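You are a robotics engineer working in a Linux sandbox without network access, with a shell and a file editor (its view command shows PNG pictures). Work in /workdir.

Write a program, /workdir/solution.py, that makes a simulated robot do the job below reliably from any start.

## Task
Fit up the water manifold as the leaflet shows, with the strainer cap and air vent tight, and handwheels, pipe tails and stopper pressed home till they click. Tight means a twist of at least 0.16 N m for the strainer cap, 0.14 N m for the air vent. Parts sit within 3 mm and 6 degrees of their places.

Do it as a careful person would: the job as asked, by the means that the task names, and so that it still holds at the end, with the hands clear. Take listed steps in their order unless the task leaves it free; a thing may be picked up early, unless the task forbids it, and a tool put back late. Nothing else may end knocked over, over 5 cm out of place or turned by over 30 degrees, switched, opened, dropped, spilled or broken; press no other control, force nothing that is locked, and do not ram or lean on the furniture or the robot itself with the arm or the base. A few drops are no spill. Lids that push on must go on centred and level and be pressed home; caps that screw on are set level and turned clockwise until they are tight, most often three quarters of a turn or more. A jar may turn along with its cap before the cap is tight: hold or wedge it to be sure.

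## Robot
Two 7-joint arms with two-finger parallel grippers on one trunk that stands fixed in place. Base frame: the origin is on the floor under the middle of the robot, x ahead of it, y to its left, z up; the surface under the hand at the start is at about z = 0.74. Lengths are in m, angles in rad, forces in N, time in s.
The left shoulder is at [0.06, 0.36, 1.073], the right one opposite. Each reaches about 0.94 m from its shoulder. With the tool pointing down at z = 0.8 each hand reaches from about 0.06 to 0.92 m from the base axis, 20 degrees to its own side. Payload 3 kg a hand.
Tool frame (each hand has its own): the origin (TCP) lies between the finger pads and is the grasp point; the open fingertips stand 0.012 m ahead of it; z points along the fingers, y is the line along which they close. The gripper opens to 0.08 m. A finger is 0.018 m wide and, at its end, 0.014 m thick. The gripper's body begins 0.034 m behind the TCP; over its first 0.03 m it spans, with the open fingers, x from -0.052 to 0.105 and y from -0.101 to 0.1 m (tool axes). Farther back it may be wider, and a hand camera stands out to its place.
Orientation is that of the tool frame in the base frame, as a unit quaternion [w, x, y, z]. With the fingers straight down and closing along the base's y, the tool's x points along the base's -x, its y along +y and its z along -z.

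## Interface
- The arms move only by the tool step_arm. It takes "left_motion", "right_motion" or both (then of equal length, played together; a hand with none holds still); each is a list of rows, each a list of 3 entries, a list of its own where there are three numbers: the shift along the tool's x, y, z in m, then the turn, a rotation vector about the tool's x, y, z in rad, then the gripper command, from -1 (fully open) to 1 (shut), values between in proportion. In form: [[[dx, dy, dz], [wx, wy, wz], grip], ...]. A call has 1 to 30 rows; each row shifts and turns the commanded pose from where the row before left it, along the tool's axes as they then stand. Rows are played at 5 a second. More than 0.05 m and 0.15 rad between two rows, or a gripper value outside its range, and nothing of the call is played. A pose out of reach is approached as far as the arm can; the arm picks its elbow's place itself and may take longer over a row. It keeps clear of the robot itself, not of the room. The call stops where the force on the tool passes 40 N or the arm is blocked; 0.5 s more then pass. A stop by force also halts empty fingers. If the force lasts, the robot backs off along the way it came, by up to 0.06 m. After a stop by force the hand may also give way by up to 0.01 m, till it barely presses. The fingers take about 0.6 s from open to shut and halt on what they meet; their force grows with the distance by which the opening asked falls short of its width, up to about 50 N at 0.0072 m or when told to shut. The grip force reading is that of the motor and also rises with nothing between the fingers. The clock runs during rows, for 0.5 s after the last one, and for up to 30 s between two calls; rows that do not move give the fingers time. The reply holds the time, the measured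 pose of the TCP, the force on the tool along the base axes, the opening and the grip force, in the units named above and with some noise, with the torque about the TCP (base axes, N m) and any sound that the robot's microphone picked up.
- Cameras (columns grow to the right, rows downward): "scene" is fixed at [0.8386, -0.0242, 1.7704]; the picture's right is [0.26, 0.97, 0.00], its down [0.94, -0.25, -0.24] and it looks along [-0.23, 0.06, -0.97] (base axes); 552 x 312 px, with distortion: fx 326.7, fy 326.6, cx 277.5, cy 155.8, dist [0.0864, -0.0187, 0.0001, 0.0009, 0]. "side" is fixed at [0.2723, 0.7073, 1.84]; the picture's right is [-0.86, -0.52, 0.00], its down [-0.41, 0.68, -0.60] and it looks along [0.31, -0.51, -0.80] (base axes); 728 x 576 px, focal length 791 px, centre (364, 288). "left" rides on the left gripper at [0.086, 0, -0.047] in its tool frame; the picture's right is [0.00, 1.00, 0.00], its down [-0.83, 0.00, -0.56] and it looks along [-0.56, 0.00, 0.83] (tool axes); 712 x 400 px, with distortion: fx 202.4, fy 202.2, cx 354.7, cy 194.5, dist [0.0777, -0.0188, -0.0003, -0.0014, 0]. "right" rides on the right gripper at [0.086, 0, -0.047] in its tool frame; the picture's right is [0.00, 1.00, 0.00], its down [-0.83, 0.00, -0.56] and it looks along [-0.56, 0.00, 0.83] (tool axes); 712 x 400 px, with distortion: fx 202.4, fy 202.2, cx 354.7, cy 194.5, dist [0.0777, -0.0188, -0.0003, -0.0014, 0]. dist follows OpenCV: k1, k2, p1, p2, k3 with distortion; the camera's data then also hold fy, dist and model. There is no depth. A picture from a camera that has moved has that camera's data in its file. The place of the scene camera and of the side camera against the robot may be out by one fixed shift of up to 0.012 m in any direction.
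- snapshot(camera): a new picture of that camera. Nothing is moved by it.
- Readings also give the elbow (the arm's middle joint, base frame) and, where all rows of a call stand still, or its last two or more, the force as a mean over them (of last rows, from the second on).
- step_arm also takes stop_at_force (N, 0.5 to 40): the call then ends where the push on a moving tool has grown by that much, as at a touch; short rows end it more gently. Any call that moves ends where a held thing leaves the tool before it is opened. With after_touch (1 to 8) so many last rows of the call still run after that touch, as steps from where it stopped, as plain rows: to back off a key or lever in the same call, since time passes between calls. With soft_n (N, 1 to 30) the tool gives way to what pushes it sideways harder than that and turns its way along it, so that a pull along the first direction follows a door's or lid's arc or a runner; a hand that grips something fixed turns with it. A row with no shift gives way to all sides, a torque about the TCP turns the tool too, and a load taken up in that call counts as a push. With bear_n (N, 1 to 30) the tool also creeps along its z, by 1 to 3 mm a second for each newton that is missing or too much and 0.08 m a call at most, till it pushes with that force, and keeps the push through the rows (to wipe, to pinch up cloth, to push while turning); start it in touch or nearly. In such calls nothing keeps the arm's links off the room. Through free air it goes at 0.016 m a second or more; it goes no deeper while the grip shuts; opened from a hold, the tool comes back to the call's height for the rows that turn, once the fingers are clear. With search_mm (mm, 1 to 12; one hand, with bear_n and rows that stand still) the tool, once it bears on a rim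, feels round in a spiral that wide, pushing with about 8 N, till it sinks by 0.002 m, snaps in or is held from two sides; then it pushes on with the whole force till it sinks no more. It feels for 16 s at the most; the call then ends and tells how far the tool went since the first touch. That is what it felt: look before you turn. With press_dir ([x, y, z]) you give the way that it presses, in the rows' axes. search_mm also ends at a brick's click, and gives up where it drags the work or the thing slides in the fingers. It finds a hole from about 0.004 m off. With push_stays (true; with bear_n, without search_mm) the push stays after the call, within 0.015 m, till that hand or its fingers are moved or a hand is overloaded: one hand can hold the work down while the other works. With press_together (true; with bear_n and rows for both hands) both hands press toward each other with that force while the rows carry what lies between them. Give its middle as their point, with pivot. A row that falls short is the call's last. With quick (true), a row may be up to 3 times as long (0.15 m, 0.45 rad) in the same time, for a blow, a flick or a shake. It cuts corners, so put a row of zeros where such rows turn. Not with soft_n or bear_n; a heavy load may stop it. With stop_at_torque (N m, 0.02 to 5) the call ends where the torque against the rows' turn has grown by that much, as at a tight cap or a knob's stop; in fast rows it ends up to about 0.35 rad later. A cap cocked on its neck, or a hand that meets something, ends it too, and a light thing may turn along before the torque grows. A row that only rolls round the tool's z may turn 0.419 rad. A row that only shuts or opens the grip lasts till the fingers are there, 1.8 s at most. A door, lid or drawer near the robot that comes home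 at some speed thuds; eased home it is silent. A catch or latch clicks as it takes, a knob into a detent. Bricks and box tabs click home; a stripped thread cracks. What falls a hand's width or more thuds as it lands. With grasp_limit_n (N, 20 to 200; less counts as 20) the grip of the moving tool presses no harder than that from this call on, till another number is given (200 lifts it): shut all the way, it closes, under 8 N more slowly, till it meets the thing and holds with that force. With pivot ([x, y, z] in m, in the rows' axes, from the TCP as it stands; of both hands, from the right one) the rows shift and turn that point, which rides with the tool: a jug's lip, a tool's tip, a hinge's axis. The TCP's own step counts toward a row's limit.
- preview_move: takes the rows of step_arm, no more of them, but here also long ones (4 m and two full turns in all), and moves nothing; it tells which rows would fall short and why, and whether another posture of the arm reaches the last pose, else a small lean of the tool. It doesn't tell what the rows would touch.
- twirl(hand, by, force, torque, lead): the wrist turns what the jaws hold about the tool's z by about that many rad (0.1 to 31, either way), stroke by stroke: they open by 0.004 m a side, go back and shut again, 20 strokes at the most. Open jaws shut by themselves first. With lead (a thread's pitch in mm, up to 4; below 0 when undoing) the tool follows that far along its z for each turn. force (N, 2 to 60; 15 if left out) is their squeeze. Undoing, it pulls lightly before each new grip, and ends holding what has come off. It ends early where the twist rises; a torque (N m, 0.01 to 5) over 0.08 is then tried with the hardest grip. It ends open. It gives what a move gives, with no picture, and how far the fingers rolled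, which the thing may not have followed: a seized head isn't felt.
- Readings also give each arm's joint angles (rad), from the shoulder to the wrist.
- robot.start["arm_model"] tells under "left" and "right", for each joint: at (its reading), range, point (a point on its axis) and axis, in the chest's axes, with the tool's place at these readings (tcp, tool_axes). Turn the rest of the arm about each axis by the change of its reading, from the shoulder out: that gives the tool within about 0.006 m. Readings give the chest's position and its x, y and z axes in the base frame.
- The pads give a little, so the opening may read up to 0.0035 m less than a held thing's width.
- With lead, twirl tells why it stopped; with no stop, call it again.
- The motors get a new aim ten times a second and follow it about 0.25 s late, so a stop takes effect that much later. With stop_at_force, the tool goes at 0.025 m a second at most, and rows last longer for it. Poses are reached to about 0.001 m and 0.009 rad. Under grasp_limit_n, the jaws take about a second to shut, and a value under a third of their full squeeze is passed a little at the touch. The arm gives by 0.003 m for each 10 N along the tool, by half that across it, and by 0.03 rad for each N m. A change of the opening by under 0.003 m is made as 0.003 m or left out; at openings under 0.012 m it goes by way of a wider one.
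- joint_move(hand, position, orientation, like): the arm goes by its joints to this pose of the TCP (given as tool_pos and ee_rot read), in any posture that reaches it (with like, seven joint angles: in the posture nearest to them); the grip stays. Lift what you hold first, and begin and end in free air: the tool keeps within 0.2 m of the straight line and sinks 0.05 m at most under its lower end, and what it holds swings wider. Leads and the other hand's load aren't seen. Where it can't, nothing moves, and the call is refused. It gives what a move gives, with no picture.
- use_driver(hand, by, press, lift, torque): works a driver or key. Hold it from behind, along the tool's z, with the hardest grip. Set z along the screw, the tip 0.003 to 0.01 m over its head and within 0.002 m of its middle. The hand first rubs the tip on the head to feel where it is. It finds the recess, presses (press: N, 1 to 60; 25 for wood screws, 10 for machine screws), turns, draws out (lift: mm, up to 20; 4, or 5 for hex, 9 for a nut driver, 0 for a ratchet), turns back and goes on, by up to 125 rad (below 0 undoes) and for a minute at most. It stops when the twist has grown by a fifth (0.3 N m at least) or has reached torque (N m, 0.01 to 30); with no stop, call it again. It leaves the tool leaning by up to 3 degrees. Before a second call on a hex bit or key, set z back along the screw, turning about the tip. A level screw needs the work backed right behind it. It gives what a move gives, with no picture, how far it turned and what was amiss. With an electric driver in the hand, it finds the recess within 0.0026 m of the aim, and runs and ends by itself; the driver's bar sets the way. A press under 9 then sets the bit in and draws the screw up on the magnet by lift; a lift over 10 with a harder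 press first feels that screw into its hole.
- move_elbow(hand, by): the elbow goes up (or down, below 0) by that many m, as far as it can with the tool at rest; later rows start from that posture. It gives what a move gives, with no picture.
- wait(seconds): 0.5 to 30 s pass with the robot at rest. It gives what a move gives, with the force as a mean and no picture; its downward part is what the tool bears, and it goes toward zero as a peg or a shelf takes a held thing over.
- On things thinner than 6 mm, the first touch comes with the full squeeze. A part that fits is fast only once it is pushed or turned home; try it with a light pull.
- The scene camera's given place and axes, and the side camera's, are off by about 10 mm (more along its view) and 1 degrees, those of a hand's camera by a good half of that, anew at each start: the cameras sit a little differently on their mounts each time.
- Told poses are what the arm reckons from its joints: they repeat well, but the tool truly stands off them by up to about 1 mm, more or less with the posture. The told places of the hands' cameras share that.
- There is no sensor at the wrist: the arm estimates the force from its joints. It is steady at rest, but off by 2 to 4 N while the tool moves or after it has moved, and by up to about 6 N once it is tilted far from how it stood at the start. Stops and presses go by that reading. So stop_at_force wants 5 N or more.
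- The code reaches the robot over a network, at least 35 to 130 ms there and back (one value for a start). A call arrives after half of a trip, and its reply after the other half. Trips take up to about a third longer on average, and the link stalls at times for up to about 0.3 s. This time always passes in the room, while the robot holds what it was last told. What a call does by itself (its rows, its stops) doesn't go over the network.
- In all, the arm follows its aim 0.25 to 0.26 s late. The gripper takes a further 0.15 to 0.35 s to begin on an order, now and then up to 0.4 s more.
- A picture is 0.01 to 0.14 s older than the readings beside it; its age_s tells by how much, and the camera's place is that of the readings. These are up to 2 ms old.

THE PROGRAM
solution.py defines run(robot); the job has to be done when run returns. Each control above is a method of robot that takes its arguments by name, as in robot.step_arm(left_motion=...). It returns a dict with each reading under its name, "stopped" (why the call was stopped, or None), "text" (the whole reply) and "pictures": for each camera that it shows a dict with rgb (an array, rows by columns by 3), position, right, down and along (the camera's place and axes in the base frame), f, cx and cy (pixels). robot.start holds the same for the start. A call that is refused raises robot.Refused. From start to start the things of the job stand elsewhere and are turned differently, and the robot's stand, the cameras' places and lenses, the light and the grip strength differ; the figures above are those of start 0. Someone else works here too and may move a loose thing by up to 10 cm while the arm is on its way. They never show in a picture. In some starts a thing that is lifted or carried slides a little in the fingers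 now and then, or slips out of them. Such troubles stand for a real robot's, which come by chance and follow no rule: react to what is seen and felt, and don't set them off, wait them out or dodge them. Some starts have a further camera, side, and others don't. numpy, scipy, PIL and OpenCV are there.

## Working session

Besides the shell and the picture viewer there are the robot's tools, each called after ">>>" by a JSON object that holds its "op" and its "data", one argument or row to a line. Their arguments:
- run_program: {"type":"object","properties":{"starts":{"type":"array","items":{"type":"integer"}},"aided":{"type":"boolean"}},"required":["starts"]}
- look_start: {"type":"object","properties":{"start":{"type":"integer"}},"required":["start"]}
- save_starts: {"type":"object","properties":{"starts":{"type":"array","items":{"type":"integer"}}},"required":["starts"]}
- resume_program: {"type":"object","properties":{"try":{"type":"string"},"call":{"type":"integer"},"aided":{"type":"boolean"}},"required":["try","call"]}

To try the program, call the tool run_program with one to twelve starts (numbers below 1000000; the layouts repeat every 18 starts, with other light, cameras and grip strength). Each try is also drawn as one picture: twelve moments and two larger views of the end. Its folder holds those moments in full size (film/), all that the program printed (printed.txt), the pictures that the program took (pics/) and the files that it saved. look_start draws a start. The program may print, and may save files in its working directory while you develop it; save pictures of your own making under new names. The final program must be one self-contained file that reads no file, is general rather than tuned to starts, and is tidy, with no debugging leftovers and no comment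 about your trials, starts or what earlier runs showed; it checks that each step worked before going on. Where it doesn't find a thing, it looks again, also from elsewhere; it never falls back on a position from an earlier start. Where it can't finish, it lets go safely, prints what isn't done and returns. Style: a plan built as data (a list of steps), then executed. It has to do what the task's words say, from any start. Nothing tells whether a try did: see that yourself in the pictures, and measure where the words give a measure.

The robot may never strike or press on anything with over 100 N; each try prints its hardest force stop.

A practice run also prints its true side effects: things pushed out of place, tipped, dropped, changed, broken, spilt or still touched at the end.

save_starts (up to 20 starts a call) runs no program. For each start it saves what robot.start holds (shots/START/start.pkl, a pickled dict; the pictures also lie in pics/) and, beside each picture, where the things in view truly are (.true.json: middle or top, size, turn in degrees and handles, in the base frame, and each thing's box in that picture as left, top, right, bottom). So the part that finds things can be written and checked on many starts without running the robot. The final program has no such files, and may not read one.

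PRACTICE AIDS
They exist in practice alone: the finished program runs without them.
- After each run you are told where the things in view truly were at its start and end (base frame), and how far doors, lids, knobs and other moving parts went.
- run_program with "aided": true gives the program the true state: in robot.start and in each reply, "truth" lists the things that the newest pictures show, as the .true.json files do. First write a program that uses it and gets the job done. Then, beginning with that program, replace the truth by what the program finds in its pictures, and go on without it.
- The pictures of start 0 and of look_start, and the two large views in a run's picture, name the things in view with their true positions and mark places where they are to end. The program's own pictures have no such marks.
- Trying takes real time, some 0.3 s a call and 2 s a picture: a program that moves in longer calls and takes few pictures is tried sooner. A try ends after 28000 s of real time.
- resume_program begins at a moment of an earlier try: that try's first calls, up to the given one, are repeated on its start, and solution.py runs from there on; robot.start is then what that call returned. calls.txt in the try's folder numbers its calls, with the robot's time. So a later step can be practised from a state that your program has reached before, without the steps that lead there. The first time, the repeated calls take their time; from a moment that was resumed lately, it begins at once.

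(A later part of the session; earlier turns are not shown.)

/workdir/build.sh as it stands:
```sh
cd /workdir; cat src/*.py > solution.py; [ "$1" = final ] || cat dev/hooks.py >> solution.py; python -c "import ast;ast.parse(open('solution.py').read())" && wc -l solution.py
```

```bash
cd /workdir; cat src/g_job.py | sed -n 1,420p
```

```text
# ---------------------------------------------------------------- the plan

@dataclass(frozen=True)
class Step:
    """Fit a part to a seat, whose mouth is given in the manifold's axes.

    means: "lower", "screw" or "press". entered, home: how far its foot lies under the mouth
    once it has found the seat, and at the end. twist: what counts as tight.
    """
    part: str
    mouth: np.ndarray
    means: str
    entered: float
    home: float
    twist: float = 0.0


def leaflet_plan():
    """The leaflet's pictures in their order; within a picture the order of the steps is free."""
    colours = ("blue", "green", "yellow", "black")
    plugs = [f"{colour} pipe tail" for colour in colours[:3]] + ["stopper"]
    return [
        [Step("strainer", POT, "lower", 40 * MM, 40 * MM)],
        [Step("strainer cap", POT, "screw", 3 * MM, 8 * MM, twist=0.16), Step("air vent", STUD, "screw", 4 * MM, 10 * MM, twist=0.14)],
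        [Step(f"{colour} handwheel", spindle, "press", 9 * MM, 10.5 * MM) for colour, spindle in zip(colours, SPINDLES)],
        [Step(plugs[k], OUTLETS[k], "press", 19 * MM, 20.5 * MM) for k in (0, 1, 3, 2)],
    ]


# Where the left hand looks from (x, y, z, yaw, pitch); the right hand mirrors them.
SURVEY = [(0.55, 0.42, 0.95, 0, -30), (0.70, 0.42, 0.95, 0, -5), (0.68, 0.32, 0.95, 70, -20), (0.68, 0.22, 0.95, -80, -15),
          (0.68, 0.06, 0.95, 0, 0), (0.55, 0.10, 0.95, -40, -25), (0.55, 0.20, 0.93, 60, 10)]
SECOND_SURVEY = [(0.50, 0.30, 0.95, -70, -20), (0.78, 0.40, 0.96, -20, 0), (0.72, 0.45, 0.95, 90, -10), (0.72, 0.15, 0.96, -140, -10),
                 (0.60, 0.0, 0.95, 30, -15)]
PARK = (0.63, 0.50, 1.02, 0, 0)
HOVER = 0.06
SLIDE = 0.016
ROLL = 0.014
YAWS = range(0, 360, 10)
EASY = 4
SEATED = 3.5 * MM
OVER_SPINDLES = TABLE + SPINDLES[0][2] + 14 * MM
SETBACKS = 14


# ---------------------------------------------------------------- choosing grips

@dataclass
class Grip:
    cost: float
    arm: Arm
    tool: Pose
    width: float
    opening: float


def cheapest(options):
    return min((option for option in options if option.cost < math.inf), key=lambda option: option.cost, default=None)


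def pinch(shape, hold):
    """The width at which the pads meet a part that sits so in the tool, or None if they would meet it badly."""
    if abs(hold.axis[1]) > 0.9:
        return shape.length
    heights = np.arange(0.5 * MM, shape.length, MM)
    local = hold @ (heights[:, None] * UP)
    radii = shape.radii(heights)[(abs(local[:, 0]) < 9 * MM) & (local[:, 2] > -8 * MM) & (local[:, 2] < 11 * MM)]
    if np.sum(radii > radii.max(initial=0) - 0.6 * MM) < 6:
        return None
    return 2 * radii.max() if gap(hand_boxes(2 * radii.max() + 2 * MM), hold @ shape.skin - 1.2 * MM * UP) > -0.6 * MM else None


def standing_heights(part):
    """Where along it a part that stands on either end is gripped."""
    return part.shape.grip + np.array([0, 3]) * MM if upright(part.pose) else part.shape.give + np.array([-6.5, -3.5, 6]) * MM


def tilt_of(axis):
    return math.degrees(math.acos(np.clip(axis[2], -1, 1)))


def heading(axis):
    return math.degrees(math.atan2(axis[1], axis[0]))


class Planner:
    """Works out where the tools can go, given what is known about the table."""

    def __init__(self, scene, arms):
        self.scene, self.arms = scene, arms

    def headroom(self, tool, opening):
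        corners = tool @ box_points(hand_boxes(opening))
        return np.min(corners[:, 2] - self.scene.ground(corners, 4 * MM))

    @staticmethod
    def grip(arm, tool, width, obstacles):
        """The arm's grip of this width at this pose, with the opening that suits the room there; it costs more the harder it is."""
        strain = arm.strain(tool) + arm.strain(tool.shifted(HOVER * UP)) / 4
        strain += 0.1 * angle_between(arm.pose, tool) + 0.3 * np.linalg.norm(arm.pose.place - tool.place)
        strain += sum(np.linalg.norm(miss.place - tool.place) < 0.012 and angle_between(miss, tool) < 0.3 for miss in arm.misses)
        best = Grip(math.inf, arm, tool, width, width)
        if strain == math.inf or not arm.wrist_clears(tool, obstacles):
            return best
        local = tool.inverse() @ obstacles
        for spare in (8 * MM, 5 * MM, 3 * MM):
            opening = min(0.08, width + 2 * spare)
            clear = min(gap(hand_boxes(opening), local), gap(hand_boxes(width), local))
            if clear > MM:
                best = cheapest([best, Grip(strain + 2 * MM / min(clear, spare) + MM / clear, arm, tool, width, opening)])
            if clear > 8 * MM:
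                break
        return best

    def grips(self, part, heights, pitches, yaws=YAWS, shallow=0.0, obstacles=None):
        """Grips whose fingers close across the part at these heights."""
        obstacles = self.scene.obstacles(part) if obstacles is None else obstacles
        obstacles = obstacles[np.linalg.norm(obstacles - part.middle(), axis=1) < 0.38]
        for height, pitch in itertools.product(heights, pitches):
            point, width = part.pose @ (UP * height), None
            for yaw in yaws:
                axes = tool_axes(yaw, pitch)
                if not lying(part.pose):
                    axes = turn(np.cross(UP, part.pose.axis * np.sign(part.pose.axis[2]))) @ axes
                back = max(shallow, (1.5 * MM - self.headroom(Pose(point, axes), 2 * part.shape.radius + 0.01)) / -axes[2, 2])
                tool = Pose(point - back * axes[:, 2], axes)
                if width is None or back > shallow:
                    width = pinch(part.shape, tool.inverse() @ part.pose)
                for arm in self.arms if width and back < 9 * MM else ():
                    grip = self.grip(arm, tool, width, obstacles)
                    if grip.cost < math.inf:
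                        yield replace(grip, cost=grip.cost + abs(pitch) / 20 + back / (6 * MM))

    def placing(self, arm, part, hold, width, target):
        """The best grip for putting the part, held so, at the upright target."""
        obstacles = self.scene.obstacles(part)
        obstacles = obstacles[np.linalg.norm(obstacles - target.place, axis=1) < 0.38]
        tools = [target @ Pose(np.zeros(3), turn(UP * angle)) @ hold.inverse() for angle in np.radians(YAWS)]
        return cheapest(self.grip(arm, tool, width, obstacles) for tool in tools if self.headroom(tool, width + 0.01) > 0.5 * MM)

    def seat(self, step):
        return standing(self.scene.manifold @ (step.mouth - UP * step.home))

    def fitting_grip(self, part, step):
        """A grip with which one arm can take the standing part and fit it, too."""
        best = {}
        for pitch in (0,) if step.means == "screw" else (0, 10, 20, 30):
            for grip in self.grips(part, [part.shape.grip], [pitch]):
                best[grip.arm, pitch] = min(best.get((grip.arm, pitch), grip), grip, key=lambda each: each.cost)
        options = []
        for grip in best.values():
            placing = self.placing(grip.arm, part, grip.tool.inverse() @ part.pose, grip.width, self.seat(step))
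            if placing:
                options.append(replace(grip, cost=grip.cost + placing.cost))
        return cheapest(options)

    def fitting_cost(self, arm, part, step):
        """How well this arm could fit the part if it stood within easy reach."""
        costs = [math.inf]
        for pitch in (0,) if step.means == "screw" else (0, 10, 20, 30):
            hold = Pose(UP * part.shape.grip, tool_axes(0, pitch)).inverse()
            placing = self.placing(arm, part, hold, 2 * part.shape.radius, self.seat(step))
            costs += [placing.cost + pitch / 20] if placing else []
        return min(costs)

    def giving_grip(self, part):
        """A grip near the foot that leaves the top to the other hand."""
        if not lying(part.pose):
            return cheapest(self.grips(part, [part.shape.give - 3.5 * MM], [0]))
        yaw, pitch = heading(part.pose.axis), 90 - tilt_of(part.pose.axis)
        return cheapest(self.grips(part, [part.shape.give, part.shape.give - 4 * MM], [pitch, pitch + 10, pitch + 20], [yaw]))

    def plain_grip(self, part, obstacles=None):
        """A grip that will move the part: steep and deep if that is easy, else leaning further, or with the fingertips only."""
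        shape, yaw, options = part.shape, heading(part.pose.axis), []
        for pitches, shallow in ((0, 10, 20), 0), ((-50, -40, -30, -20, -10, 30, 40, 50), 0), (range(-50, 51, 5), 7 * MM):
            if lying(part.pose):
                options += self.grips(part, np.linspace(4 * MM, shape.length - 4 * MM, 7), pitches, [yaw, yaw + 180], shallow, obstacles)
                ends = self.grips(part, [shape.length / 2] if shape.length < 0.065 else [], pitches, [yaw + 90, yaw - 90], shallow, obstacles)
                options += [replace(grip, cost=grip.cost + 2) for grip in ends]
            else:
                options += self.grips(part, standing_heights(part), pitches, YAWS, shallow, obstacles)
            if any(grip.cost < EASY for grip in options):
                break
        return cheapest(options)

    def skew_grips(self, part, obstacles):
        """Grips that stand askew over a lying part, which swings into line as the fingers shut and must strike nothing."""
        for height, skew in itertools.product(np.linspace(0.25, 0.75, 4) * part.shape.length, np.radians((20, -20, 35, -35))):
            point = part.pose @ (UP * height)
            swung = replace(part, pose=Pose(point, turn(UP * skew)) @ part.pose.shifted(-point))
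            if swung.room(obstacles) < 2 * MM:
                continue
            yaw = heading(swung.pose.axis)
            for grip in self.grips(swung, [height], range(-40, 51, 10), [yaw, yaw + 180], 2 * MM, obstacles):
                wide = self.grip(grip.arm, grip.tool, grip.width / math.cos(skew) + 0.02 * abs(math.tan(skew)), obstacles)
                if gap(hand_boxes(wide.opening), grip.tool.inverse() @ part.pose @ part.shape.skin) > 1.5 * MM:
                    yield replace(grip, cost=grip.cost + wide.cost + 4 * abs(skew), opening=wide.opening)

    def far_grips(self, part, obstacles):
        """Grips with the arm stretched out to a standing part; so few poses will do there that they are tried in fine steps."""
        nearest = min((arm.shoulder - part.pose.place for arm in self.arms), key=np.linalg.norm)
        for shallow in (0, 3 * MM, 6 * MM):
            yield from self.grips(part, standing_heights(part), range(-46, -9, 2), heading(nearest) + np.arange(-30, 31, 2), shallow, obstacles)

    def any_grip(self, part):
        """A plain grip, else a skew or a far one; at a pinch the hand may dent the cloth."""
        for dent in (0.0, 0.03, 0.06):
            obstacles = self.scene.obstacles(part, dent)
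            grip = self.plain_grip(part, obstacles)
            if lying(part.pose):
                grip = grip or cheapest(self.skew_grips(part, obstacles))
            elif not grip or grip.cost > EASY:
                grip = cheapest(filter(None, [grip, *self.far_grips(part, obstacles)]))
            if grip:
                return grip
        return None

    def bearing(self, contact, stroke, obstacles):
        """The best way to set shut fingertips on this point and make the stroke: flat if there is room, else on their edge."""
        options = []
        for arm, yaw, pitch in itertools.product(self.arms, YAWS, (0, 10, 20)):
            tool = Pose(contact, tool_axes(yaw, pitch)) @ standing(np.array([-9 * np.sign(pitch), 0, -12]) * MM)
            start, end = (self.grip(arm, each, 0, obstacles) for each in (tool, tool.shifted(stroke)))
            options.append(replace(start, cost=start.cost + end.cost + pitch / 5))
        return cheapest(options)

    def drag(self, part):
        """How the fingertips can roll and slide a lying part toward a spot where it can be gripped.

        Gives their pose, their stroke and how far the part goes: as far as it rolls, that is half the stroke.
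        """
        axis, obstacles = unit(part.pose.axis * [1, 1, 0]), self.scene.obstacles(part, 0.06)
        obstacles = obstacles[np.linalg.norm(obstacles - part.middle(), axis=1) < 0.38]
        for far, angle in itertools.product((0.028, 0.045, 0.065), np.radians((0, 180, 45, -45, 135, -135, 90, -90))):
            by = far * turn(UP * angle) @ axis
            rise = self.scene.ground(part.spine() + by).max() - self.scene.ground(part.spine()).max()
            room = min(part.shifted(share * by).room(obstacles) for share in (0.5, 1))
            if rise > 0 or room < 0 or not self.plain_grip(part.shifted(by + rise * UP), obstacles):
                continue
            by *= ROLL / max(ROLL, far * abs(math.sin(angle)))
            across = by - axis * (axis @ by)
            for point in part.spine()[[6, 3, 8, 1, 10]]:
                if grip := self.bearing(point + UP * part.shape.radius - across / 2, by + across, obstacles):
                    return grip, by + across, by
        raise Trouble(f"the fingers cannot get at the {part.name}")

    def within_grasp(self, part):
        grip = part.pose and self.plain_grip(part)
        return grip and grip.cost < EASY

    def resting(self, arm, next_arm):
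        """Where the held part is put down for the next arm: upright if the grip allows it, else in any way that it can rest."""
        part, obstacles = arm.held, self.scene.obstacles()
        spots, room = self.scene.free_spots()
        costs = 0.06 / np.minimum(room, 0.09) + np.linalg.norm(spots - arm.pose.place, axis=1)
        for each in (arm, next_arm):
            far = np.linalg.norm((spots - each.shoulder)[:, :2], axis=1)
            costs += 20 * np.maximum(0, far - 0.73) + 20 * np.maximum(0, 0.56 - far)
        for tilt in (0, *(90 - math.degrees(rise) for rise in part.shape.lying), 90, 180):
            pitch = min(np.arange(-50, 70, 0.5), key=lambda each: abs(tilt_of(tool_axes(0, each) @ arm.hold.axis) - tilt) + abs(each) / 10)
            if abs(tilt_of(tool_axes(0, pitch) @ arm.hold.axis) - tilt) > 4:
                continue
            options = []
            for index, yaw in itertools.product(np.argsort(costs)[:120:8], YAWS[::2]):
                axes = tool_axes(yaw, pitch) @ arm.hold.axes
                spot, axis = spots[index], axes[:, 2]
                target = Pose((spot - axis * part.shape.length / 2) * [1, 1, 0] + UP * (spot[2] + part.shape.lowest(axis[2])), axes)
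                tool = target @ arm.hold.inverse()
                drop = max(0.0, MM - self.headroom(tool, arm.width + 0.016))
                if drop < (6 * MM if lying(target) else MM) and arm.strain(tool) < math.inf:
                    grip = self.grip(arm, tool.shifted(drop * UP), arm.width, obstacles)
                    options.append((grip.cost + costs[index], grip, replace(part, pose=target)))
            grips = []
            for cost, grip, placed in sorted(options, key=lambda option: option[0]):
                if cost < min((each.cost - 1 for each in grips), default=math.inf) and placed.room(obstacles) > 6 * MM:
                    then = self.giving_grip(placed) if tilt else cheapest(
                        each for each in self.grips(placed, [part.shape.grip], [0], YAWS[::3]) if each.arm is next_arm)
                    grips += [replace(grip, cost=cost + then.cost)] if then else []
            if grips:
                return cheapest(grips)
        raise Trouble(f"there is no room to put the {part.name} down")

    def handing(self, giver, taker):
        """Where the two tools meet to pass the held part: (cost, giver's tool, the taker's tool in the part's axes, opening)."""
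        part, shape = giver.held, giver.held.shape
        giving = giver.hold.inverse() @ box_points(hand_boxes(giver.width), 4 * MM)
        takes = []
        for yaw in heading(giver.hold.inverse().axes[:, 1]) + np.arange(0, 360, 90):
            for height in max(shape.grip, shape.give + 0.02) + np.arange(0, 12, 1.5) * MM:
                take = Pose(UP * height, tool_axes(yaw))
                width = pinch(shape, take.inverse())
                if width and min(gap(hand_boxes(width + extra), take.inverse() @ giving) for extra in (0, 0.008, 0.016)) > 2.5 * MM:
                    takes.append((take, width))
                    break
        obstacles, options = self.scene.obstacles(part), []
        for rise, angle in itertools.product(np.radians((0, 15, 30, 45, 60)), np.radians(range(0, 360, 30))):
            axes = along(UP, np.array([0, taker.side * math.cos(rise), math.sin(rise)])).axes @ turn(UP * angle)
            for (take, width), height in itertools.product(takes, (0.88, 0.92, 0.96, 1.0)):
                pose = Pose(np.array([0.53, 0, height]), axes)
                tools = (giver, pose @ giver.hold.inverse()), (taker, pose @ take)
                cost = sum(arm.strain(tool) + (1 + tool.axis[2]) ** 2 for arm, tool in tools) + 8 * (height - 0.88)
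                options.append((cost, tools, take, width))
        for cost, tools, take, width in sorted(options, key=lambda option: option[0]):
            if cost < math.inf and all(gap(hand_boxes(0.06), each.inverse() @ obstacles) > 0.02 and self.headroom(each, 0.06) > 0.03
                                       for _, tool in tools for each in (tool, tool.shifted(-HOVER * tool.axis))):
                return tools[0][1], take, width
        raise Trouble(f"there is no way to pass the {part.name} to the other hand")

    def route(self, arm, end, obstacles):
        """Poses that lead up, across as low as is clear, and down to the end."""
        start, boxes = arm.pose, hand_boxes(arm.opening)
        if arm.held:
            load = arm.hold @ arm.held.shape.skin
            boxes = np.vstack([boxes, [[load.min(0), load.max(0) + SLIDE * UP]]])
        corners = box_points(boxes)
        for height in np.arange(min(max(start.place[2], end.place[2]), 0.95), 1.2, 0.015):
            rising, sinking = ([arm.eased(each) for each in straight(pose, pose.shifted(UP * max(0.0, height - pose.place[2])))]
                               for pose in (start, end))
            first, last = rising[-1], sinking[-1]
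            across = arm.path(first, last)
            if all(gap(boxes, pose.inverse() @ obstacles) > 0.014 and (pose @ corners)[:, 2].min() > BOARD_TOP + 0.014
                   and arm.wrist_clears(pose, obstacles) for pose in [first] + across + arm.path(first, last, 0.015)):
                return joined([start] + rising + across + sinking[-2::-1] + [end])
        raise Trouble(f"the {arm.hand} hand has no clear way to its next pose")


# ---------------------------------------------------------------- doing the job

class Fitter:
    def __init__(self, robot):
        self.rig = Rig(robot)
        self.arms = [Arm(self.rig, hand) for hand in HANDS]
        self.scene = Scene(make_parts())
        self.planner = Planner(self.scene, self.arms)
        self.parts = {part.name: part for part in self.scene.parts}
        self.drawn = np.zeros(3)

    def other(self, arm):
        return self.arms[arm is self.arms[0]]

    # ---- moving

    @staticmethod
    def station(arm, x, y, z, yaw, pitch):
        return Pose(np.array([x, arm.side * y, z]), tool_axes(arm.side * yaw, pitch))

    def travel(self, arm, end):
        """Takes the tool to a pose in free air, over whatever is in between."""
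        end, known = arm.eased(end), self.scene.leaflet is not None
        for _ in range(4):
            stopped = arm.play(self.planner.route(arm, end, self.scene.obstacles(arm.held)) if known else arm.path(arm.pose, end))
            if np.linalg.norm(arm.pose.place - end.place) < 6 * MM and angle_between(arm.pose, end) < 0.03:
                return
            if stopped and ("force" in stopped or "outside" in stopped):
                break
            arm.mend_posture()
        raise Trouble(f"the {arm.hand} hand did not get to its pose ({stopped})")

    def park(self, arm):
        home = self.station(arm, *PARK)
        if np.linalg.norm(arm.pose.place - home.place) > 0.02:
            self.travel(arm, home)
            arm.mend_posture()

    def alone(self, arm):
        self.park(self.other(arm))

    # ---- looking

    def tour(self, stations):
        views = []
        for arm in self.arms:
            self.alone(arm)
            arm.open(0.08)
            for station in stations:
                self.travel(arm, self.station(arm, *station))
                views.append(arm.look())
        return views

    def start(self):
        views = self.tour(SURVEY)
        cameras = [arm.camera for arm in self.arms]
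        balance(views, cameras)
        calibrate(views, cameras)
        self.survey(views)

    def survey(self, views=None):
        """Reads the whole table afresh, from further places too if something is missing."""
        views = views or self.tour(SURVEY)
        self.scene.read(views)
        if not all(part.pose for part in self.scene.parts):
            more = self.tour(SECOND_SURVEY)
            self.scene.read(more + views)

    def circle_round(self, arm, point, count):
        """Pictures of a point from other sides."""
        views, obstacles = [], self.scene.obstacles(arm.held)
        facing = heading(-arm.pose.axes[:, 0])
        for swing in (70, -70, 140, -140, 35, -35, 0):
            tools = [Pose(point + UP * height - level(math.radians(facing + swing)) * back, tool_axes(facing + swing, pitch))
                     for back, pitch in ((0, 0), (0.06, 10), (0.12, 25)) for height in (0.11, 0.15)]
            tool = next((tool for tool in tools if arm.strain(tool) < 2 and gap(hand_boxes(0.08), tool.inverse() @ obstacles) > 0.02), None)
            if tool and len(views) < count:
                self.travel(arm, tool)
                views.append(arm.look())
        return views

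    def confirm(self, arm, part):
        """Measures the part from close by; tells whether it is still about where it was."""
        before = part.pose
        views = [arm.look()]
        if lying(before):
            views += self.circle_round(arm, part.middle(), 1)
        shifts = grid(np.arange(-24, 25, 3) * MM, np.arange(-24, 25, 3) * MM, [0.0]).reshape(-1, 3)
        for more in (0, 2):
            views += self.circle_round(arm, part.middle(before), more)
            guesses = before, before.shifted(shifts[likeness(part, before, views, shifts).argmax()])
```

```bash
cd /workdir; cat src/g_job.py | sed -n 420,790p
```

```text
            guesses = before, before.shifted(shifts[likeness(part, before, views, shifts).argmax()])
            pose = max((self.scene.settle(part, guess, views, (6, 3, 2)) for guess in guesses), key=lambda each: match(part, each, views))
            if match(part, pose, views) > 0.75:
                part.pose = pose
                break
        else:
            self.scene.find([part], views, np.linalg.norm((FLOOR_PLAN - before.place)[..., :2], axis=2) < 0.16)
        return part.pose and np.linalg.norm(part.middle() - part.middle(before)) < 6 * MM and part.pose.axis @ before.axis > 0.98

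    @staticmethod
    def check_hold(arm, view):
        """Looks how a part that is held by its top now sits in the fingers; tells whether it has slid."""
        if arm.hold.axis[2] > -0.7:
            return False
        slid = slid_hold(arm.held, arm.hold, view)
        arm.hold = slid or arm.hold
        if arm.held.shape is TAIL:
            tool = Pose(view.tool_place, view.tool_axes)
            pose, spread = tool @ arm.hold, freedom((0.7, 0.5, 1), (0, 4, 0), tool.axes)
            arm.hold = tool.inverse() @ Pose(*refine([view], arm.held.probes, pose.place, pose.axes, spread, pivot=arm.hold.inverse().place))
        return bool(slid)

    def measure_manifold(self, arm, view):
        """Takes the manifold's place from this view, or from further ones if it is not where it was; tells whether this view did."""
        known = self.scene.manifold
        view.screen(np.vstack([self.scene.obstacles()] + ([arm.pose @ arm.hold @ arm.held.shape.skin] if arm.held else [])))
        seen = Pose(*refine([view], manifold_probes, known.place, known.axes, freedom((4, 4, 0.5), (0.15, 0.15, 2)), (9, 5, 3, 2)))
        if manifold_fits(view, seen):
            self.scene.move_manifold(seen)
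            return True
        view.screen(np.zeros((0, 3)))
        views = [view] + self.circle_round(arm, known.place + 0.1 * UP, 3)
        seen = find_manifold(views)
        for each in views:
            each.screen(seen @ known.inverse() @ self.scene.obstacles())
        if fit_score(views, manifold_probes, seen) < 0.4:
            raise Trouble("the manifold is not where it was")
        self.scene.move_manifold(seen)
        return False

    # ---- handling

    def take(self, grip, part):
        """Grips the part. If it is not as wide there as it should be, it is only kept to be put down in a better spot."""
        arm = grip.arm
        self.travel(arm, grip.tool.shifted(HOVER / 2 * UP))
        arm.open(grip.opening)
        stopped = arm.line(grip.tool, stop_at_force=9)
        if stopped and np.linalg.norm(arm.pose.place - grip.tool.place) > 2.5 * MM:
            arm.misses.append(grip.tool)
            raise Trouble(f"the fingers met something on the way down to the {part.name}")
        gripped = arm.shut(grip.width)
        hold = arm.pose.inverse() @ part.pose
        if abs(hold.axis[1]) < 0.9:
            point = hold @ (UP * hold.inverse().place[2])
            axes = turn(np.cross(hold.axis, unit(hold.axis * [1, 0, 1]))) @ hold.axes
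            hold = Pose(point * [1, 0, 1] - axes[:, 2] * hold.inverse().place[2], axes)
        part.unsure |= part.shape is TAIL and lying(part.pose)
        if gripped or 0.01 < arm.opening < 2 * part.shape.radius + 2 * MM and not arm.shift(0.01 * UP, stride=0.002, stop_at_force=6):
            arm.held, arm.hold, arm.width, part.pose = part, hold, grip.width if gripped else arm.opening, None
        if not gripped:
            arm.misses.append(grip.tool)
            raise Trouble(f"the fingers shut at {arm.opening / MM:.0f} mm on the {part.name}")
        self.rig.clicked = False

    def drag(self, part):
        """Works a lying part out of a tight spot with the fingertips, and looks where it has gone."""
        grip, stroke, by = self.planner.drag(part)
        arm = grip.arm
        self.alone(arm)
        self.travel(arm, grip.tool.shifted(HOVER / 2 * UP))
        arm.open(0)
        arm.line(grip.tool, stop_at_force=6)
        arm.rest(4, bear_n=6, press_dir=arm.downward)
        arm.shift(stroke, stride=0.002, bear_n=6, press_dir=arm.downward)
        arm.shift(5 * MM * UP, stride=0.001)
        arm.shift(HOVER * UP)
        arm.open(0.08)
        part.pose = part.pose.shifted(by)
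        self.confirm(arm, part)

    def put_down(self, arm, next_arm):
        """Sets the held part on a free spot."""
        part = arm.held
        for _ in range(3):
            grip = self.planner.resting(arm, next_arm)
            self.travel(arm, grip.tool.shifted(UP * (SLIDE + 0.014)))
            before = arm.hold
            if not self.check_hold(arm, arm.look()) and angle_between(before, arm.hold) < 0.03:
                break
        arm.line(grip.tool.shifted(-0.01 * UP), stride=0.003, stop_at_force=5)
        part.pose = grip.tool @ arm.hold
        arm.open(grip.opening)
        arm.shift(HOVER * UP)

    @staticmethod
    def aligned(arm, target):
        """The tool pose, turned as little as may be from the present one, that brings the held part's foot and axis to the target's."""
        now = arm.pose @ arm.hold
        swing = np.cross(now.axis, target.axis)
        return Pose(target.place, turn(unit(swing) * math.asin(np.linalg.norm(swing))) @ now.axes) @ arm.hold.inverse()

    def hand_over(self, giver):
        """Passes the held part to the other hand, which takes it by the top."""
        part, taker = giver.held, self.other(giver)
        tool, take, width = self.planner.handing(giver, taker)
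        self.travel(giver, tool)
        taker.open(width + 0.016)
        meeting = giver.pose @ giver.hold @ take
        self.travel(taker, meeting.shifted(-0.14 * meeting.axis))
        taker.line(meeting.shifted(-0.03 * meeting.axis))
        if taker.line(meeting, stop_at_force=10) or not taker.shut(width):
            taker.open(width + 0.016)
            taker.shift(-0.14 * taker.pose.axis)
            raise Trouble(f"the {taker.hand} hand did not get hold of the {part.name}")
        taker.held, taker.hold, taker.width = part, take.inverse(), width
        giver.open(giver.width + 0.014)
        giver.shift(-0.1 * giver.pose.axis)
        self.park(giver)
        return taker

    def fetch(self, step):
        """Ends with the part upright in a hand that can fit it, and returns that arm.

        Returns None, with nothing touched, if a close look shows that the part is not as easy to get at as it seemed.
        """
        part, planner, fresh = self.parts[step.part], self.planner, False
        seemed_easy = planner.within_grasp(part)
        for _ in range(14):
            if part.pose is None:
                raise Trouble(f"the {part.name} is no longer where it was")
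            ready = planner.fitting_grip(part, step) if upright(part.pose) else planner.giving_grip(part)
            grip = ready or planner.any_grip(part)
            if not grip and lying(part.pose):
                self.drag(part)
                fresh = False
                continue
            if not grip:
                raise Trouble(f"the fingers cannot get at the {part.name}")
            arm = grip.arm
            self.alone(arm)
            if fresh is not arm:
                arm.open(0.08)
                self.travel(arm, grip.tool.shifted(HOVER * UP))
                fresh = self.confirm(arm, part) and arm
                if seemed_easy and part.pose and not planner.within_grasp(part):
                    return None
                seemed_easy = False
                continue
            axis, fresh = part.pose.axis, False
            costs = {each: planner.fitting_cost(each, part, step) for each in self.arms}
            fitter = min(costs, key=costs.get)
            if costs[fitter] == math.inf and not (ready and axis[2] > 0.95):
                raise Trouble(f"neither hand has room to fit the {part.name}")
            self.take(grip, part)
            arm.shift(0.03 * UP)
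            if ready and axis[2] > 0.95:
                return arm
            if ready:
                self.put_down(self.hand_over(arm), fitter)
            else:
                self.put_down(arm, fitter if axis[2] > 0.9 else arm)
        raise Trouble(f"the {part.name} could not be brought into a hand")

    # ---- fitting

    def depth(self, arm, step):
        return (self.scene.manifold @ step.mouth - (arm.pose @ arm.hold).place)[2]

    def insert(self, arm, step):
        """Lowers the held part into its seat, feeling for it if it lands on the rim; returns the grip there."""
        part, measured = arm.held, False
        for _ in range(6):
            grip = self.planner.placing(arm, part, arm.hold, arm.width, self.planner.seat(step).shifted(2 * MM * UP))
            if not grip:
                raise Trouble(f"the hand has no room to fit the {part.name}")
            self.travel(arm, grip.tool.shifted(UP * (step.home + SLIDE + 0.012)))
            view = arm.look()
            self.check_hold(arm, view)
            measured = not measured and not self.measure_manifold(arm, view)
            if measured:
                continue
            tool = self.aligned(arm, standing(self.scene.manifold @ step.mouth))
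            if angle_between(tool, arm.pose) > 0.06 or np.linalg.norm((tool.place - arm.pose.place)[:2]) > 0.008:
                continue
            if step.means == "screw":
                arm.rest(grasp_limit_n=LIGHT_GRIP)
            for height in (7 * MM, 2 * MM, -step.home - 7 * MM):
                if arm.line(tool.shifted(height * UP), stride=0.003, stop_at_force=6):
                    break
            if self.depth(arm, step) < min(step.entered / 2, step.entered - 1.5 * MM):
                arm.rest(bear_n=8, search_mm=3, press_dir=arm.downward)
                if step.entered > 0.01:
                    arm.shift(-UP * max(MM, step.home + 7 * MM - self.depth(arm, step)), stride=0.003, stop_at_force=6)
            if 0.65 * step.entered < self.depth(arm, step) < step.home + 4 * MM:
                return grip
            arm.shift(UP * (max(0.0, self.depth(arm, step)) + 0.016))
        raise Trouble(f"the {part.name} did not find its seat")

    def regrip(self, step):
        """Takes hold of a part that was left in its seat; returns the grip."""
        part = self.parts[step.part]
        grip = self.planner.fitting_grip(replace(part, pose=self.planner.seat(step)), step)
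        if grip:
            self.alone(grip.arm)
            grip.arm.open(0.08)
            self.travel(grip.arm, grip.tool.shifted(0.05 * UP))
            grip = self.see_in_seat(grip.arm, step) is not None and self.planner.fitting_grip(part, step)
        if not grip:
            raise Trouble(f"the {part.name} is nowhere to be seen")
        self.alone(grip.arm)
        self.take(grip, part)
        return grip

    def press_home(self, arm, step):
        """Presses harder and harder till the part clicks; if it never does, a light pull tells whether it is fast already."""
        for force, stride in (25, 0.002), (38, 0.002), (40, 0.005):
            aim = arm.pose.shifted(-UP * (0.028 + max(0.0, step.home - self.depth(arm, step))))
            if not arm.line(aim, stride, stop_at_force=force):
                arm.shift(arm.pose.place - aim.place)
            if self.rig.clicked:
                return
        if not arm.shift(8 * MM * UP, stride=0.0005, stop_at_force=8):
            if arm.held.unsure:
                arm.hold = arm.held.upended(arm.hold)
            raise Trouble(f"the {arm.held.name} did not click")
        arm.shift(-2 * MM * UP)

    def screw_tight(self, arm, step):
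        """Catches the thread with a light grip and push, then turns on, with the fingertips over the spindles, till it is well past tight."""
        part, stopped = arm.held, None
        arm.rest(4, bear_n=6, press_dir=arm.downward)
        clear = OVER_SPINDLES + step.home - self.depth(arm, step)
        part.pose, arm.held = arm.pose @ arm.hold, None
        arm.twirl(2, 2 * step.twist)
        arm.rest(grasp_limit_n=FULL_GRIP)
        if arm.pose.place[2] < clear:
            arm.lift_off(clear - arm.pose.place[2])
        for _ in range(3):
            stopped = stopped or arm.twirl(31, 2 * step.twist)
        if "torque" not in (stopped or ""):
            raise Trouble(f"the {part.name} did not come tight: {stopped}")

    def draw_near(self, step):
        """Slides the manifold a little toward an arm if neither can reach a screwed seat from straight above."""
        seat = self.scene.manifold @ step.mouth
        toward = min(((arm.shoulder - seat) * [1, 1, 0] for arm in self.arms), key=np.linalg.norm)
        if np.linalg.norm(toward) < 0.792:
            return
        by = unit(toward) * min(np.linalg.norm(toward) - 0.782, 0.04 - np.linalg.norm(self.drawn))
        options = []
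        for outlet in OUTLETS:
            handle = Part("outlet", OUTLET, "brass", standing(self.scene.manifold @ (outlet - UP * OUTLET.length)))
            obstacles = self.scene.obstacles()
            obstacles = obstacles[np.linalg.norm((obstacles - handle.pose.place)[:, :2], axis=1) > OUTLET.radius + 1.5 * MM]
            options += [replace(grip, cost=grip.cost + 5 * np.linalg.norm(outlet - step.mouth))
                        for grip in self.planner.grips(handle, [OUTLET.length], (0, 10, 20), obstacles=obstacles)]
        grip = cheapest(options)
        if not grip:
            raise Trouble("the manifold is out of reach")
        arm, handle = grip.arm, self.scene.manifold.inverse() @ grip.tool
        self.alone(arm)
        arm.open(grip.opening)
        self.travel(arm, grip.tool.shifted(0.04 * UP))
        if not self.measure_manifold(arm, arm.look()):
            self.travel(arm, (self.scene.manifold @ handle).shifted(0.04 * UP))
        if arm.line(self.scene.manifold @ handle, stop_at_force=9) or not arm.shut(grip.width):
            raise Trouble("the fingers did not get hold of the manifold")
        before = arm.pose.place
        arm.shift(by, stride=0.005, stop_at_force=30)
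        self.drawn += arm.pose.place - before
        self.scene.move_manifold(self.scene.manifold.shifted(arm.pose.place - before))
        arm.open(grip.opening)
        arm.shift(HOVER * UP)
        self.measure_manifold(arm, arm.look())

    def see_in_seat(self, arm, step):
        """Looks for the part in its seat; tells how far it stands above its place, or None if it is not there."""
        part, views = self.parts[step.part], [arm.look()]
        for more in (0, 2):
            views += self.circle_round(arm, self.planner.seat(step).place + UP * part.shape.length, more)
            self.measure_manifold(arm, views[-1])
            for view in views:
                view.screen(self.scene.obstacles(part))
            rise = rise_in_seat(part, self.planner.seat(step), step.home, views)
            if rise is not None and abs(rise) < 0.7 * SEATED:
                break
        part.pose = None if rise is None else self.planner.seat(step).shifted(rise * UP)
        return rise

    def fit(self, step):
        """Does one step and sees that it worked, unless it turns out to be better left till later."""
        part = self.parts[step.part]
        if step.means == "screw":
            self.draw_near(step)
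        if part.pose is None:
            grip = self.regrip(step)
        elif arm := self.fetch(step):
            grip = self.insert(arm, step)
        else:
            return
        arm = grip.arm
        if step.means == "press":
            self.press_home(arm, step)
        elif step.means == "screw":
            self.screw_tight(arm, step)
        arm.open(grip.opening)
        part.pose = self.planner.seat(step)
        arm.lift_off(0.05)
        arm.open(0.08)
        rise = self.see_in_seat(arm, step)
        if rise is None or rise > SEATED:
            raise Trouble(f"the {part.name} is not seen at its place")
        part.pose, part.fitted = self.planner.seat(step), True

    def work_through(self, steps):
        """Does these steps, the easy ones first. After a setback it reads the table afresh; a step that keeps failing lets others by."""
        setbacks, upset = [], False
        while steps := [step for step in steps if not self.parts[step.part].fitted]:
            rounds = [setbacks.count(step.part) // 4 for step in steps]
            due = [step for step, count in zip(steps, rounds) if count == min(rounds)]
            step = due[len(setbacks) % len(due)]
            try:
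                if upset:
                    self.let_go()
                    self.survey()
                    upset = False
                step = next((each for each in due if self.planner.within_grasp(self.parts[each.part])), step)
                self.fit(step)
            except Trouble as trouble:
                setbacks, upset = setbacks + [step.part], True
                if len(setbacks) > SETBACKS:
                    raise
                print(f"Setback: {trouble}; trying again.")

    def let_go(self):
        """Puts down what the hands hold, and lifts them clear."""
        for arm in self.arms:
            if arm.held:
                try:
                    arm.shift(0.03 * UP)
                    self.alone(arm)
                    self.put_down(arm, arm)
                except Trouble:
                    if arm.held:
                        arm.shift(UP * (TABLE - arm.pose.place[2]), stop_at_force=6)
            if arm.pose.place[2] < 0.9:
                arm.open(arm.opening + 0.008)
                arm.lift_off(0.05)

    def stand_back(self):
        self.let_go()
        for arm in self.arms:
            self.park(arm)


def run(robot):
    fitter, plan = Fitter(robot), leaflet_plan()
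    try:
        try:
            fitter.start()
            for steps in plan:
                fitter.work_through(steps)
        finally:
            fitter.stand_back()
    except Trouble as trouble:
        print(f"Stopping: {trouble}.")
    missing = [part.name for part in fitter.scene.parts if not part.fitted]
    print("Not fitted: " + ", ".join(missing) + "." if missing else "The manifold is fitted up.")
```

```bash
cd /workdir; cat src/f_arm.py; sed -n 1,30p src/a_geom.py
```

```text
# ---------------------------------------------------------------- the arms

UPPER_ARM, FOREARM, FOREARM_KINK, WRIST_OFFSET, HAND_LENGTH = 0.3266, 0.3928, 0.2117, 0.088, 0.207
FULL_STRETCH = 0.716
ROLL_RANGE = (-3.57, 2.0)
LIGHT_GRIP, FULL_GRIP = 20, 200
HAND = [((-0.021, -0.103, -0.105), (0.021, 0.103, -0.034)), ((-0.054, -0.02, -0.085), (0, 0.02, -0.042)),
        ((0, -0.018, -0.1), (0.112, 0.018, -0.044)), ((-0.047, -0.047, -0.3), (0.047, 0.047, -0.1)),
        ((-0.08, -0.08, -0.155), (0, 0.08, -0.105))]


def hand_boxes(opening):
    return np.array(finger_boxes(opening) + HAND)


def box_points(boxes, spacing=1.0):
    return np.vstack([grid(*(np.linspace(a, b, 2 + int((b - a) / spacing)) for a, b in zip(*box))).reshape(-1, 3) for box in boxes])


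def gap(boxes, points):
    """The least distance from the points to the boxes; below zero if one lies inside."""
    near = points[np.all((points > boxes[:, 0].min(0) - 0.03) & (points < boxes[:, 1].max(0) + 0.03), axis=1)]
    return np.maximum(boxes[:, :1] - near, near - boxes[:, 1:]).max(2).min(initial=0.03)


def angle_between(first, second):
    return float(np.linalg.norm(turn_vector(first.axes.T @ second.axes)))


def straight(start, end, stride=0.03):
    """Poses, a row apart, on the straight line to a pose that is turned little from the start."""
    spin = turn_vector(start.axes.T @ end.axes)
    count = 1 + int(max(np.linalg.norm(end.place - start.place) / stride, np.linalg.norm(spin) / 0.145))
    return [Pose(start.place + share * (end.place - start.place), start.axes @ turn(share * spin)) for share in np.arange(1, count + 1) / count]


def joined(poses):
    """The poses after the first, with further ones wherever two lie more than a row apart."""
    return [pose for start, end in zip(poses, poses[1:]) for pose in straight(start, end, 0.048)]


def too_straight(line, bend):
    """Whether the wrist is so straight that it might flip over; only a stretched arm may come close to that."""
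    return bend < np.interp(np.linalg.norm(line), (0.68, 0.705), (0.4, 0.2))


class Arm:
    """One arm. Tool poses are kept in the frame of its own camera's reports."""

    def __init__(self, rig, hand):
        self.rig, self.hand, self.side = rig, hand, SIDE[hand]
        start = rig.reply
        self.shoulder = np.array(start["chest position"]) + start["arm_model"][hand]["point"][0]
        self.first_posture = list(self.reading("joint angles"))
        self.camera = Camera()
        self.offset = np.zeros(3)
        self.grip = 1 - self.opening / 0.04
        self.held = self.hold = self.width = None
        self.misses = []

    def reading(self, name):
        return self.rig.reply[f"{self.hand}_{name}"]

    @property
    def opening(self):
        return min(0.08, max(0.0, float(self.reading("opening"))))

    @property
    def pose(self):
        w, x, y, z = self.reading("ee_rot")
        return Pose(np.array(self.reading("tool_pos")) + self.offset, Rotation.from_quat([x, y, z, w]).as_matrix())

    @property
    def downward(self):
        """Straight down, in the tool's axes."""
        return (-UP @ self.pose.axes).tolist()

    def posture(self, place, way):
        """With the elbow up and the fingers along way: shoulder to wrist, the wrist's bend, and the tool's x at no roll."""
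        hub = place - HAND_LENGTH * way
        forearm = unit(hub - self.shoulder)
        for _ in range(4):
            back = unit(way * (forearm @ way) - forearm)
            line = hub + WRIST_OFFSET * back - self.shoulder
            stretch = math.sqrt(line @ line)
            dip = math.acos(min(1, (stretch ** 2 + FOREARM ** 2 - UPPER_ARM ** 2) / (2 * stretch * FOREARM))) + FOREARM_KINK
            forearm = math.cos(dip) * line / stretch - math.sin(dip) * unit(UP - line * line[2] / stretch ** 2)
        return line, math.acos(np.clip(forearm @ way, -1, 1)), back

    def roll(self, pose, back=None, near=sum(ROLL_RANGE) / 2):
        back = self.posture(pose.place, pose.axis)[2] if back is None else back
        angle = self.side * math.atan2(back @ pose.axes[:, 1], back @ pose.axes[:, 0])
        return (angle - near + math.pi) % (2 * math.pi) - math.pi + near

    def strain(self, pose):
        """0 for a pose that the arm takes with ease, more near its limits, infinite beyond them."""
        line, bend, back = self.posture(pose.place, pose.axis)
        stretch, roll = np.linalg.norm(line), self.roll(pose, back)
        spare = min(roll - ROLL_RANGE[0], ROLL_RANGE[1] - roll)
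        if not 0.3 < stretch < FULL_STRETCH or spare < 0 or bend > 2.5 or too_straight(line, bend):
            return math.inf
        return (max(0, stretch - 0.675) / 0.025) ** 2 + max(0, 0.7 - spare) + 5 * max(0, 0.2 - spare) + 5 * max(0, 0.6 - bend)

    def wrist_clears(self, pose, obstacles):
        over = obstacles - (self.shoulder + self.posture(pose.place, pose.axis)[0])
        return not np.any((over[:, 2] > -0.075) & (np.hypot(over[:, 0], over[:, 1]) < 0.14))

    def eased(self, pose):
        """The nearest pose at which the wrist is not straight and the arm not overstretched."""
        while too_straight(*self.posture(pose.place, pose.axis)[:2]) and pose.axis[2] > -0.999:
            pose = Pose(pose.place, turn(0.02 * unit(np.cross(UP, pose.axis))) @ pose.axes)
        line = self.posture(pose.place, pose.axis)[0]
        return pose.shifted(-unit(line) * max(0.0, np.linalg.norm(line) - FULL_STRETCH))

    def path(self, start, end, stride=0.04):
        """Poses from start to end, a row apart, along which the last joint turns evenly and stays in its range."""
        rolls = self.roll(start, near=self.reading("joint angles")[6]), self.roll(end)
        swing = np.cross(start.axis, end.axis)
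        swing = unit(swing) * math.atan2(np.linalg.norm(swing), start.axis @ end.axis)
        count = 1 + int(max(np.linalg.norm(end.place - start.place) / stride, abs(rolls[1] - rolls[0]) / 0.11, np.linalg.norm(swing) / 0.11))
        poses = []
        for share in np.arange(1, count) / count:
            pose = self.eased(Pose(start.place + share * (end.place - start.place), turn(share * swing) @ start.axes))
            back = self.posture(pose.place, pose.axis)[2]
            poses.append(Pose(pose.place, frame(pose.axis, turn(-self.side * pose.axis * np.interp(share, (0, 1), rolls)) @ back)))
        return joined([start] + poses + [end])

    def mend_posture(self):
        """Raises the elbow; if shoulder or wrist has flipped over, it goes by the joints to an upright pose high above the table."""
        angles = self.reading("joint angles")
        if abs(angles[0]) < 2 and abs(angles[4]) < 2.3 and angles[5] > 0:
            self.rig.call("move_elbow", hand=self.hand, by=0.3)
            return
        for _ in range(12):
            if self.pose.place[2] < 0.94:
                self.shift(0.04 * UP)
        above = self.eased(Pose(self.pose.place * [1, 1, 0] + 1.1 * UP, tool_axes(0))).place
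        self.rig.call("joint_move", hand=self.hand, position=above.tolist(), orientation=[0, 0, 1, 0], like=self.first_posture)

    def step(self, rows, **options):
        reply = self.rig.call("step_arm", **{f"{self.hand}_motion": [[list(map(float, shift)), list(map(float, spin)), self.grip]
                                                                     for shift, spin in rows]}, **options)
        self.check_grip()
        return reply

    def check_grip(self):
        if self.held and self.opening < self.width - 8 * MM:
            part, self.held = self.held, None
            part.pose = None
            raise Trouble(f"the {part.name} is no longer between the fingers")

    def play(self, poses, **options):
        """Goes through the poses; tells why it stopped short, or None."""
        rows = [((b.place - a.place) @ a.axes, turn_vector(a.axes.T @ b.axes)) for a, b in zip([self.pose] + poses, poses)]
        rows.append((np.zeros(3), np.zeros(3)))
        for first in range(0, len(rows), 30):
            stopped = self.step(rows[first:first + 30], **options)["stopped"]
            if stopped:
                return stopped
        return None

    def line(self, end, stride=0.03, **options):
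        return self.play(straight(self.pose, end, stride), **options)

    def shift(self, by, **options):
        return self.line(self.pose.shifted(by), **options)

    def rest(self, rows=2, **options):
        return self.step([(np.zeros(3), np.zeros(3))] * rows, **options)

    def open(self, width):
        self.held = None
        self.grip = float(np.clip(1 - width / 0.04, -1, 1))
        self.rest(1)

    def lift_off(self, height):
        """Raises the open fingers from a part; if a pad clings to it, rocks the pad free instead of lifting the part."""
        aim = self.pose.shifted(height * UP)
        for rock in (0.1, 0.14, 0.14):
            if not self.shift(min(height, 0.01) * UP, stride=0.0025, stop_at_force=10):
                break
            self.step([(np.zeros(3), (0, way * rock, 0)) for way in (1, 1, 0, -1, -1, 0)])
        self.line(aim)

    def shut(self, width):
        """Shuts the fingers; tells whether they met something of about this width."""
        self.grip = 1.0
        self.rest(1, grasp_limit_n=FULL_GRIP)
        return -4.5 * MM < self.opening - width < 2.5 * MM

    def twirl(self, by, torque):
        """Screws what is between the fingers in by this angle, and ends open; tells why it stopped short, or None."""
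        stopped = self.rig.call("twirl", hand=self.hand, by=by, force=20, torque=torque, lead=1.5)["stopped"]
        self.grip = 1 - self.opening / 0.04
        return stopped

    def look(self):
        view = View(self.rig.robot.snapshot(camera=self.hand)["pictures"][self.hand], self.camera, self.opening)
        self.offset = view.tool_place - self.reading("tool_pos")
        return view


class Rig:
    """The robot, its latest readings, and whether something has clicked home and not popped out since."""

    def __init__(self, robot):
        self.robot, self.reply, self.clicked = robot, robot.start, False

    def call(self, control, **arguments):
        try:
            self.reply = getattr(self.robot, control)(**arguments)
        except self.robot.Refused as refusal:
            raise Trouble(f"{control} was refused: {refusal}") from None
        heard = " ".join(line for line in self.reply["text"].splitlines() if line.startswith("heard"))
        for sound in re.findall("snap|click|pop", heard):
            self.clicked = sound != "pop"
        return self.reply
import itertools
import math
import re
from dataclasses import dataclass, replace
from functools import cached_property

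import cv2
import numpy as np
from scipy.optimize import least_squares
from scipy.spatial.transform import Rotation

MM = 0.001
UP = np.array([0.0, 0.0, 1.0])
TABLE = 0.74
HANDS = ("left", "right")
SIDE = {"left": 1, "right": -1}


class Trouble(Exception):
    """A step did not work out; the message says what was seen or felt."""


# ---------------------------------------------------------------- geometry

def unit(v):
    v = np.asarray(v, float)
    return v / np.maximum(np.linalg.norm(v, axis=-1, keepdims=True), 1e-12)


def turn(vector):
```

```bash
cd /workdir; grep -n -B4 "Setback" runs/068_start271/log.txt | sed -e 's/step_arm //; s/ \+/ /g' | cut -c1-200; echo; grep -n -B3 "Setback" runs/068_start277/log.txt runs/068_start280/log.txt | sed -e 's/step_arm //; s/ \+/ /g; s/runs.068_//' | cut -c1-200
```

```text
18-[59|137] confirm -> w17 True [743.56 167.33 747.84] z[0. 0. 1.] 
19-[59|137] take left strainer cap [743.6 167.3 767.8] yaw -0 tilt 0.0 cost 1.0 w 38/54
20-[62|144] . left {'stop_at_force': 9} [742.6 167.2 767.4] F [-0.3, -2.7, 0.0] o 0.0538 []
21-[64|148] . left {} [742.9 166.6 797.5] F [-0.2, -1.0, -1.6] o 0.0277 ['stopped in row 3 (left hand): the held thing left the tool; the commanded pose is now the measured one']
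22:Setback: the strainer cap is no longer between the fingers; trying again.
--
121-[247|743] fit ==================== yellow handwheel
122-[250|754] confirm -> w49 True [741.03 374.24 739.9 ] z[0. 0. 1.] 
123-[250|754] take left yellow handwheel [741. 374.2 762.9] yaw -70 tilt 10.0 cost 1.3 w 32/48
124-[253|764] . left {'stop_at_force': 9} [740.1 373.6 762.8] F [-0.6, -0.7, 0.6] o 0.0476 []
125:Setback: the fingers shut at 0 mm on the yellow handwheel; trying again.
--
221-[423|1177] confirm -> w82 True [695.51 -1.12 740.02] z[0. 0. 1.] 
222-[423|1177] take right stopper [695.5 -1.1 777. ] yaw 40 tilt 0.0 cost 1.2 w 22/38
223-[426|1191] . right {'stop_at_force': 9} [695.3 -0.2 777. ] F [1.7, -0.1, -0.9] o 0.0374 []
224-[429|1195] . right {} [694.9 -0.4 868.3] F [0.2, 0.9, -0.4] o 0.0 ['stopped in row 3 (right hand): the held thing left the tool; the commanded pose is now the measured one']
225:Setback: the stopper is no longer between the fingers; trying again.
--
234-[478|1306] handing -> [530. -5.5 961.1] yaw -119 tilt 104.9 take [ 0. 0. 37.] yaw 52 tilt 0.0
235-[484|1326] . right {'stop_at_force': 10} [530.8 -35.6 970.7] F [0.0, 3.3, -2.5] o 0.0382 []
236-[490|1339] put_down right for right
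237-[492|1349] . right {} [505.3 65.8 957.3] F [0.8, 0.6, -0.5] o 0.0 ['heard: thud', 'stopped in row 8 (right hand): the held thing left the tool; the commanded pose is now the measured one']
238:Setback: the stopper is no longer between the fingers; trying again.

start277/log.txt-137-[227|666] take right blue pipe tail [ 738.9 -472.3 827.9] yaw -0 tilt 0.0 cost 0.7 w 15/31
start277/log.txt-138-[230|674] . right {'stop_at_force': 9} [ 738.2 -472.6 827.8] F [-1.1, -0.8, -1.3] o 0.031 []
start277/log.txt-139-[233|680] . right {} [ 628.3 -170.3 959.7] F [-1.4, -0.2, -1.6] o 0.0 ['heard: thud', 'stopped in row 13 (right hand): the held thing left the tool; the commanded pose is now the 
start277/log.txt:140:Setback: the blue pipe tail is no longer between the fingers; trying again.
--
start280/log.txt-126-[211|632] take left black handwheel [639.7 269.3 770.9] yaw -100 tilt 20.0 cost 1.9 w 32/48
start280/log.txt-127-[214|642] . left {'stop_at_force': 9} [639.3 269.6 770.2] F [-0.7, -1.5, 0.8] o 0.0477 []
start280/log.txt-128-[217|648] . left {} [669.7 121.1 893.9] F [-1.4, -0.1, -0.3] o 0.0 ['heard: thud', 'stopped in row 10 (left hand): the held thing left the tool; the commanded pose is now the meas
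start280/log.txt:129:Setback: the black handwheel is no longer between the fingers; trying again.
```

```bash
cd /workdir; bash build.sh final; grep -n -i -E "hook|pickle|truth|debug|open\(['\"]|imwrite|start [0-9]|trial|earlier|TODO|layout" solution.py | head; python -m pyflakes solution.py; head -12 solution.py; grep -c "#" solution.py; grep -n "#" solution.py | grep -v "# ----" | cut -c1-170; awk 'length>160' solution.py | wc -l
```

```text
2010 solution.py
import itertools
import math
import re
from dataclasses import dataclass, replace
from functools import cached_property

import cv2
import numpy as np
from scipy.optimize import least_squares
from scipy.spatial.transform import Rotation

MM = 0.001
18
65:# Each colour is a few clusters: share, then middle and spread of
66:# (log red/green, log blue/green, log green) once the table's wood looks like WOOD.
91:# Edges, shade and highlights of the first colour pass for the second, which then counts this much.
563:# The manifold, in its own axes: x from the pot to the vent, y from the outlets to the bar, z from the table.
1254:# Where the left hand looks from (x, y, z, yaw, pitch); the right hand mirrors them.
0
python3.13: No module named pyflakes
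```

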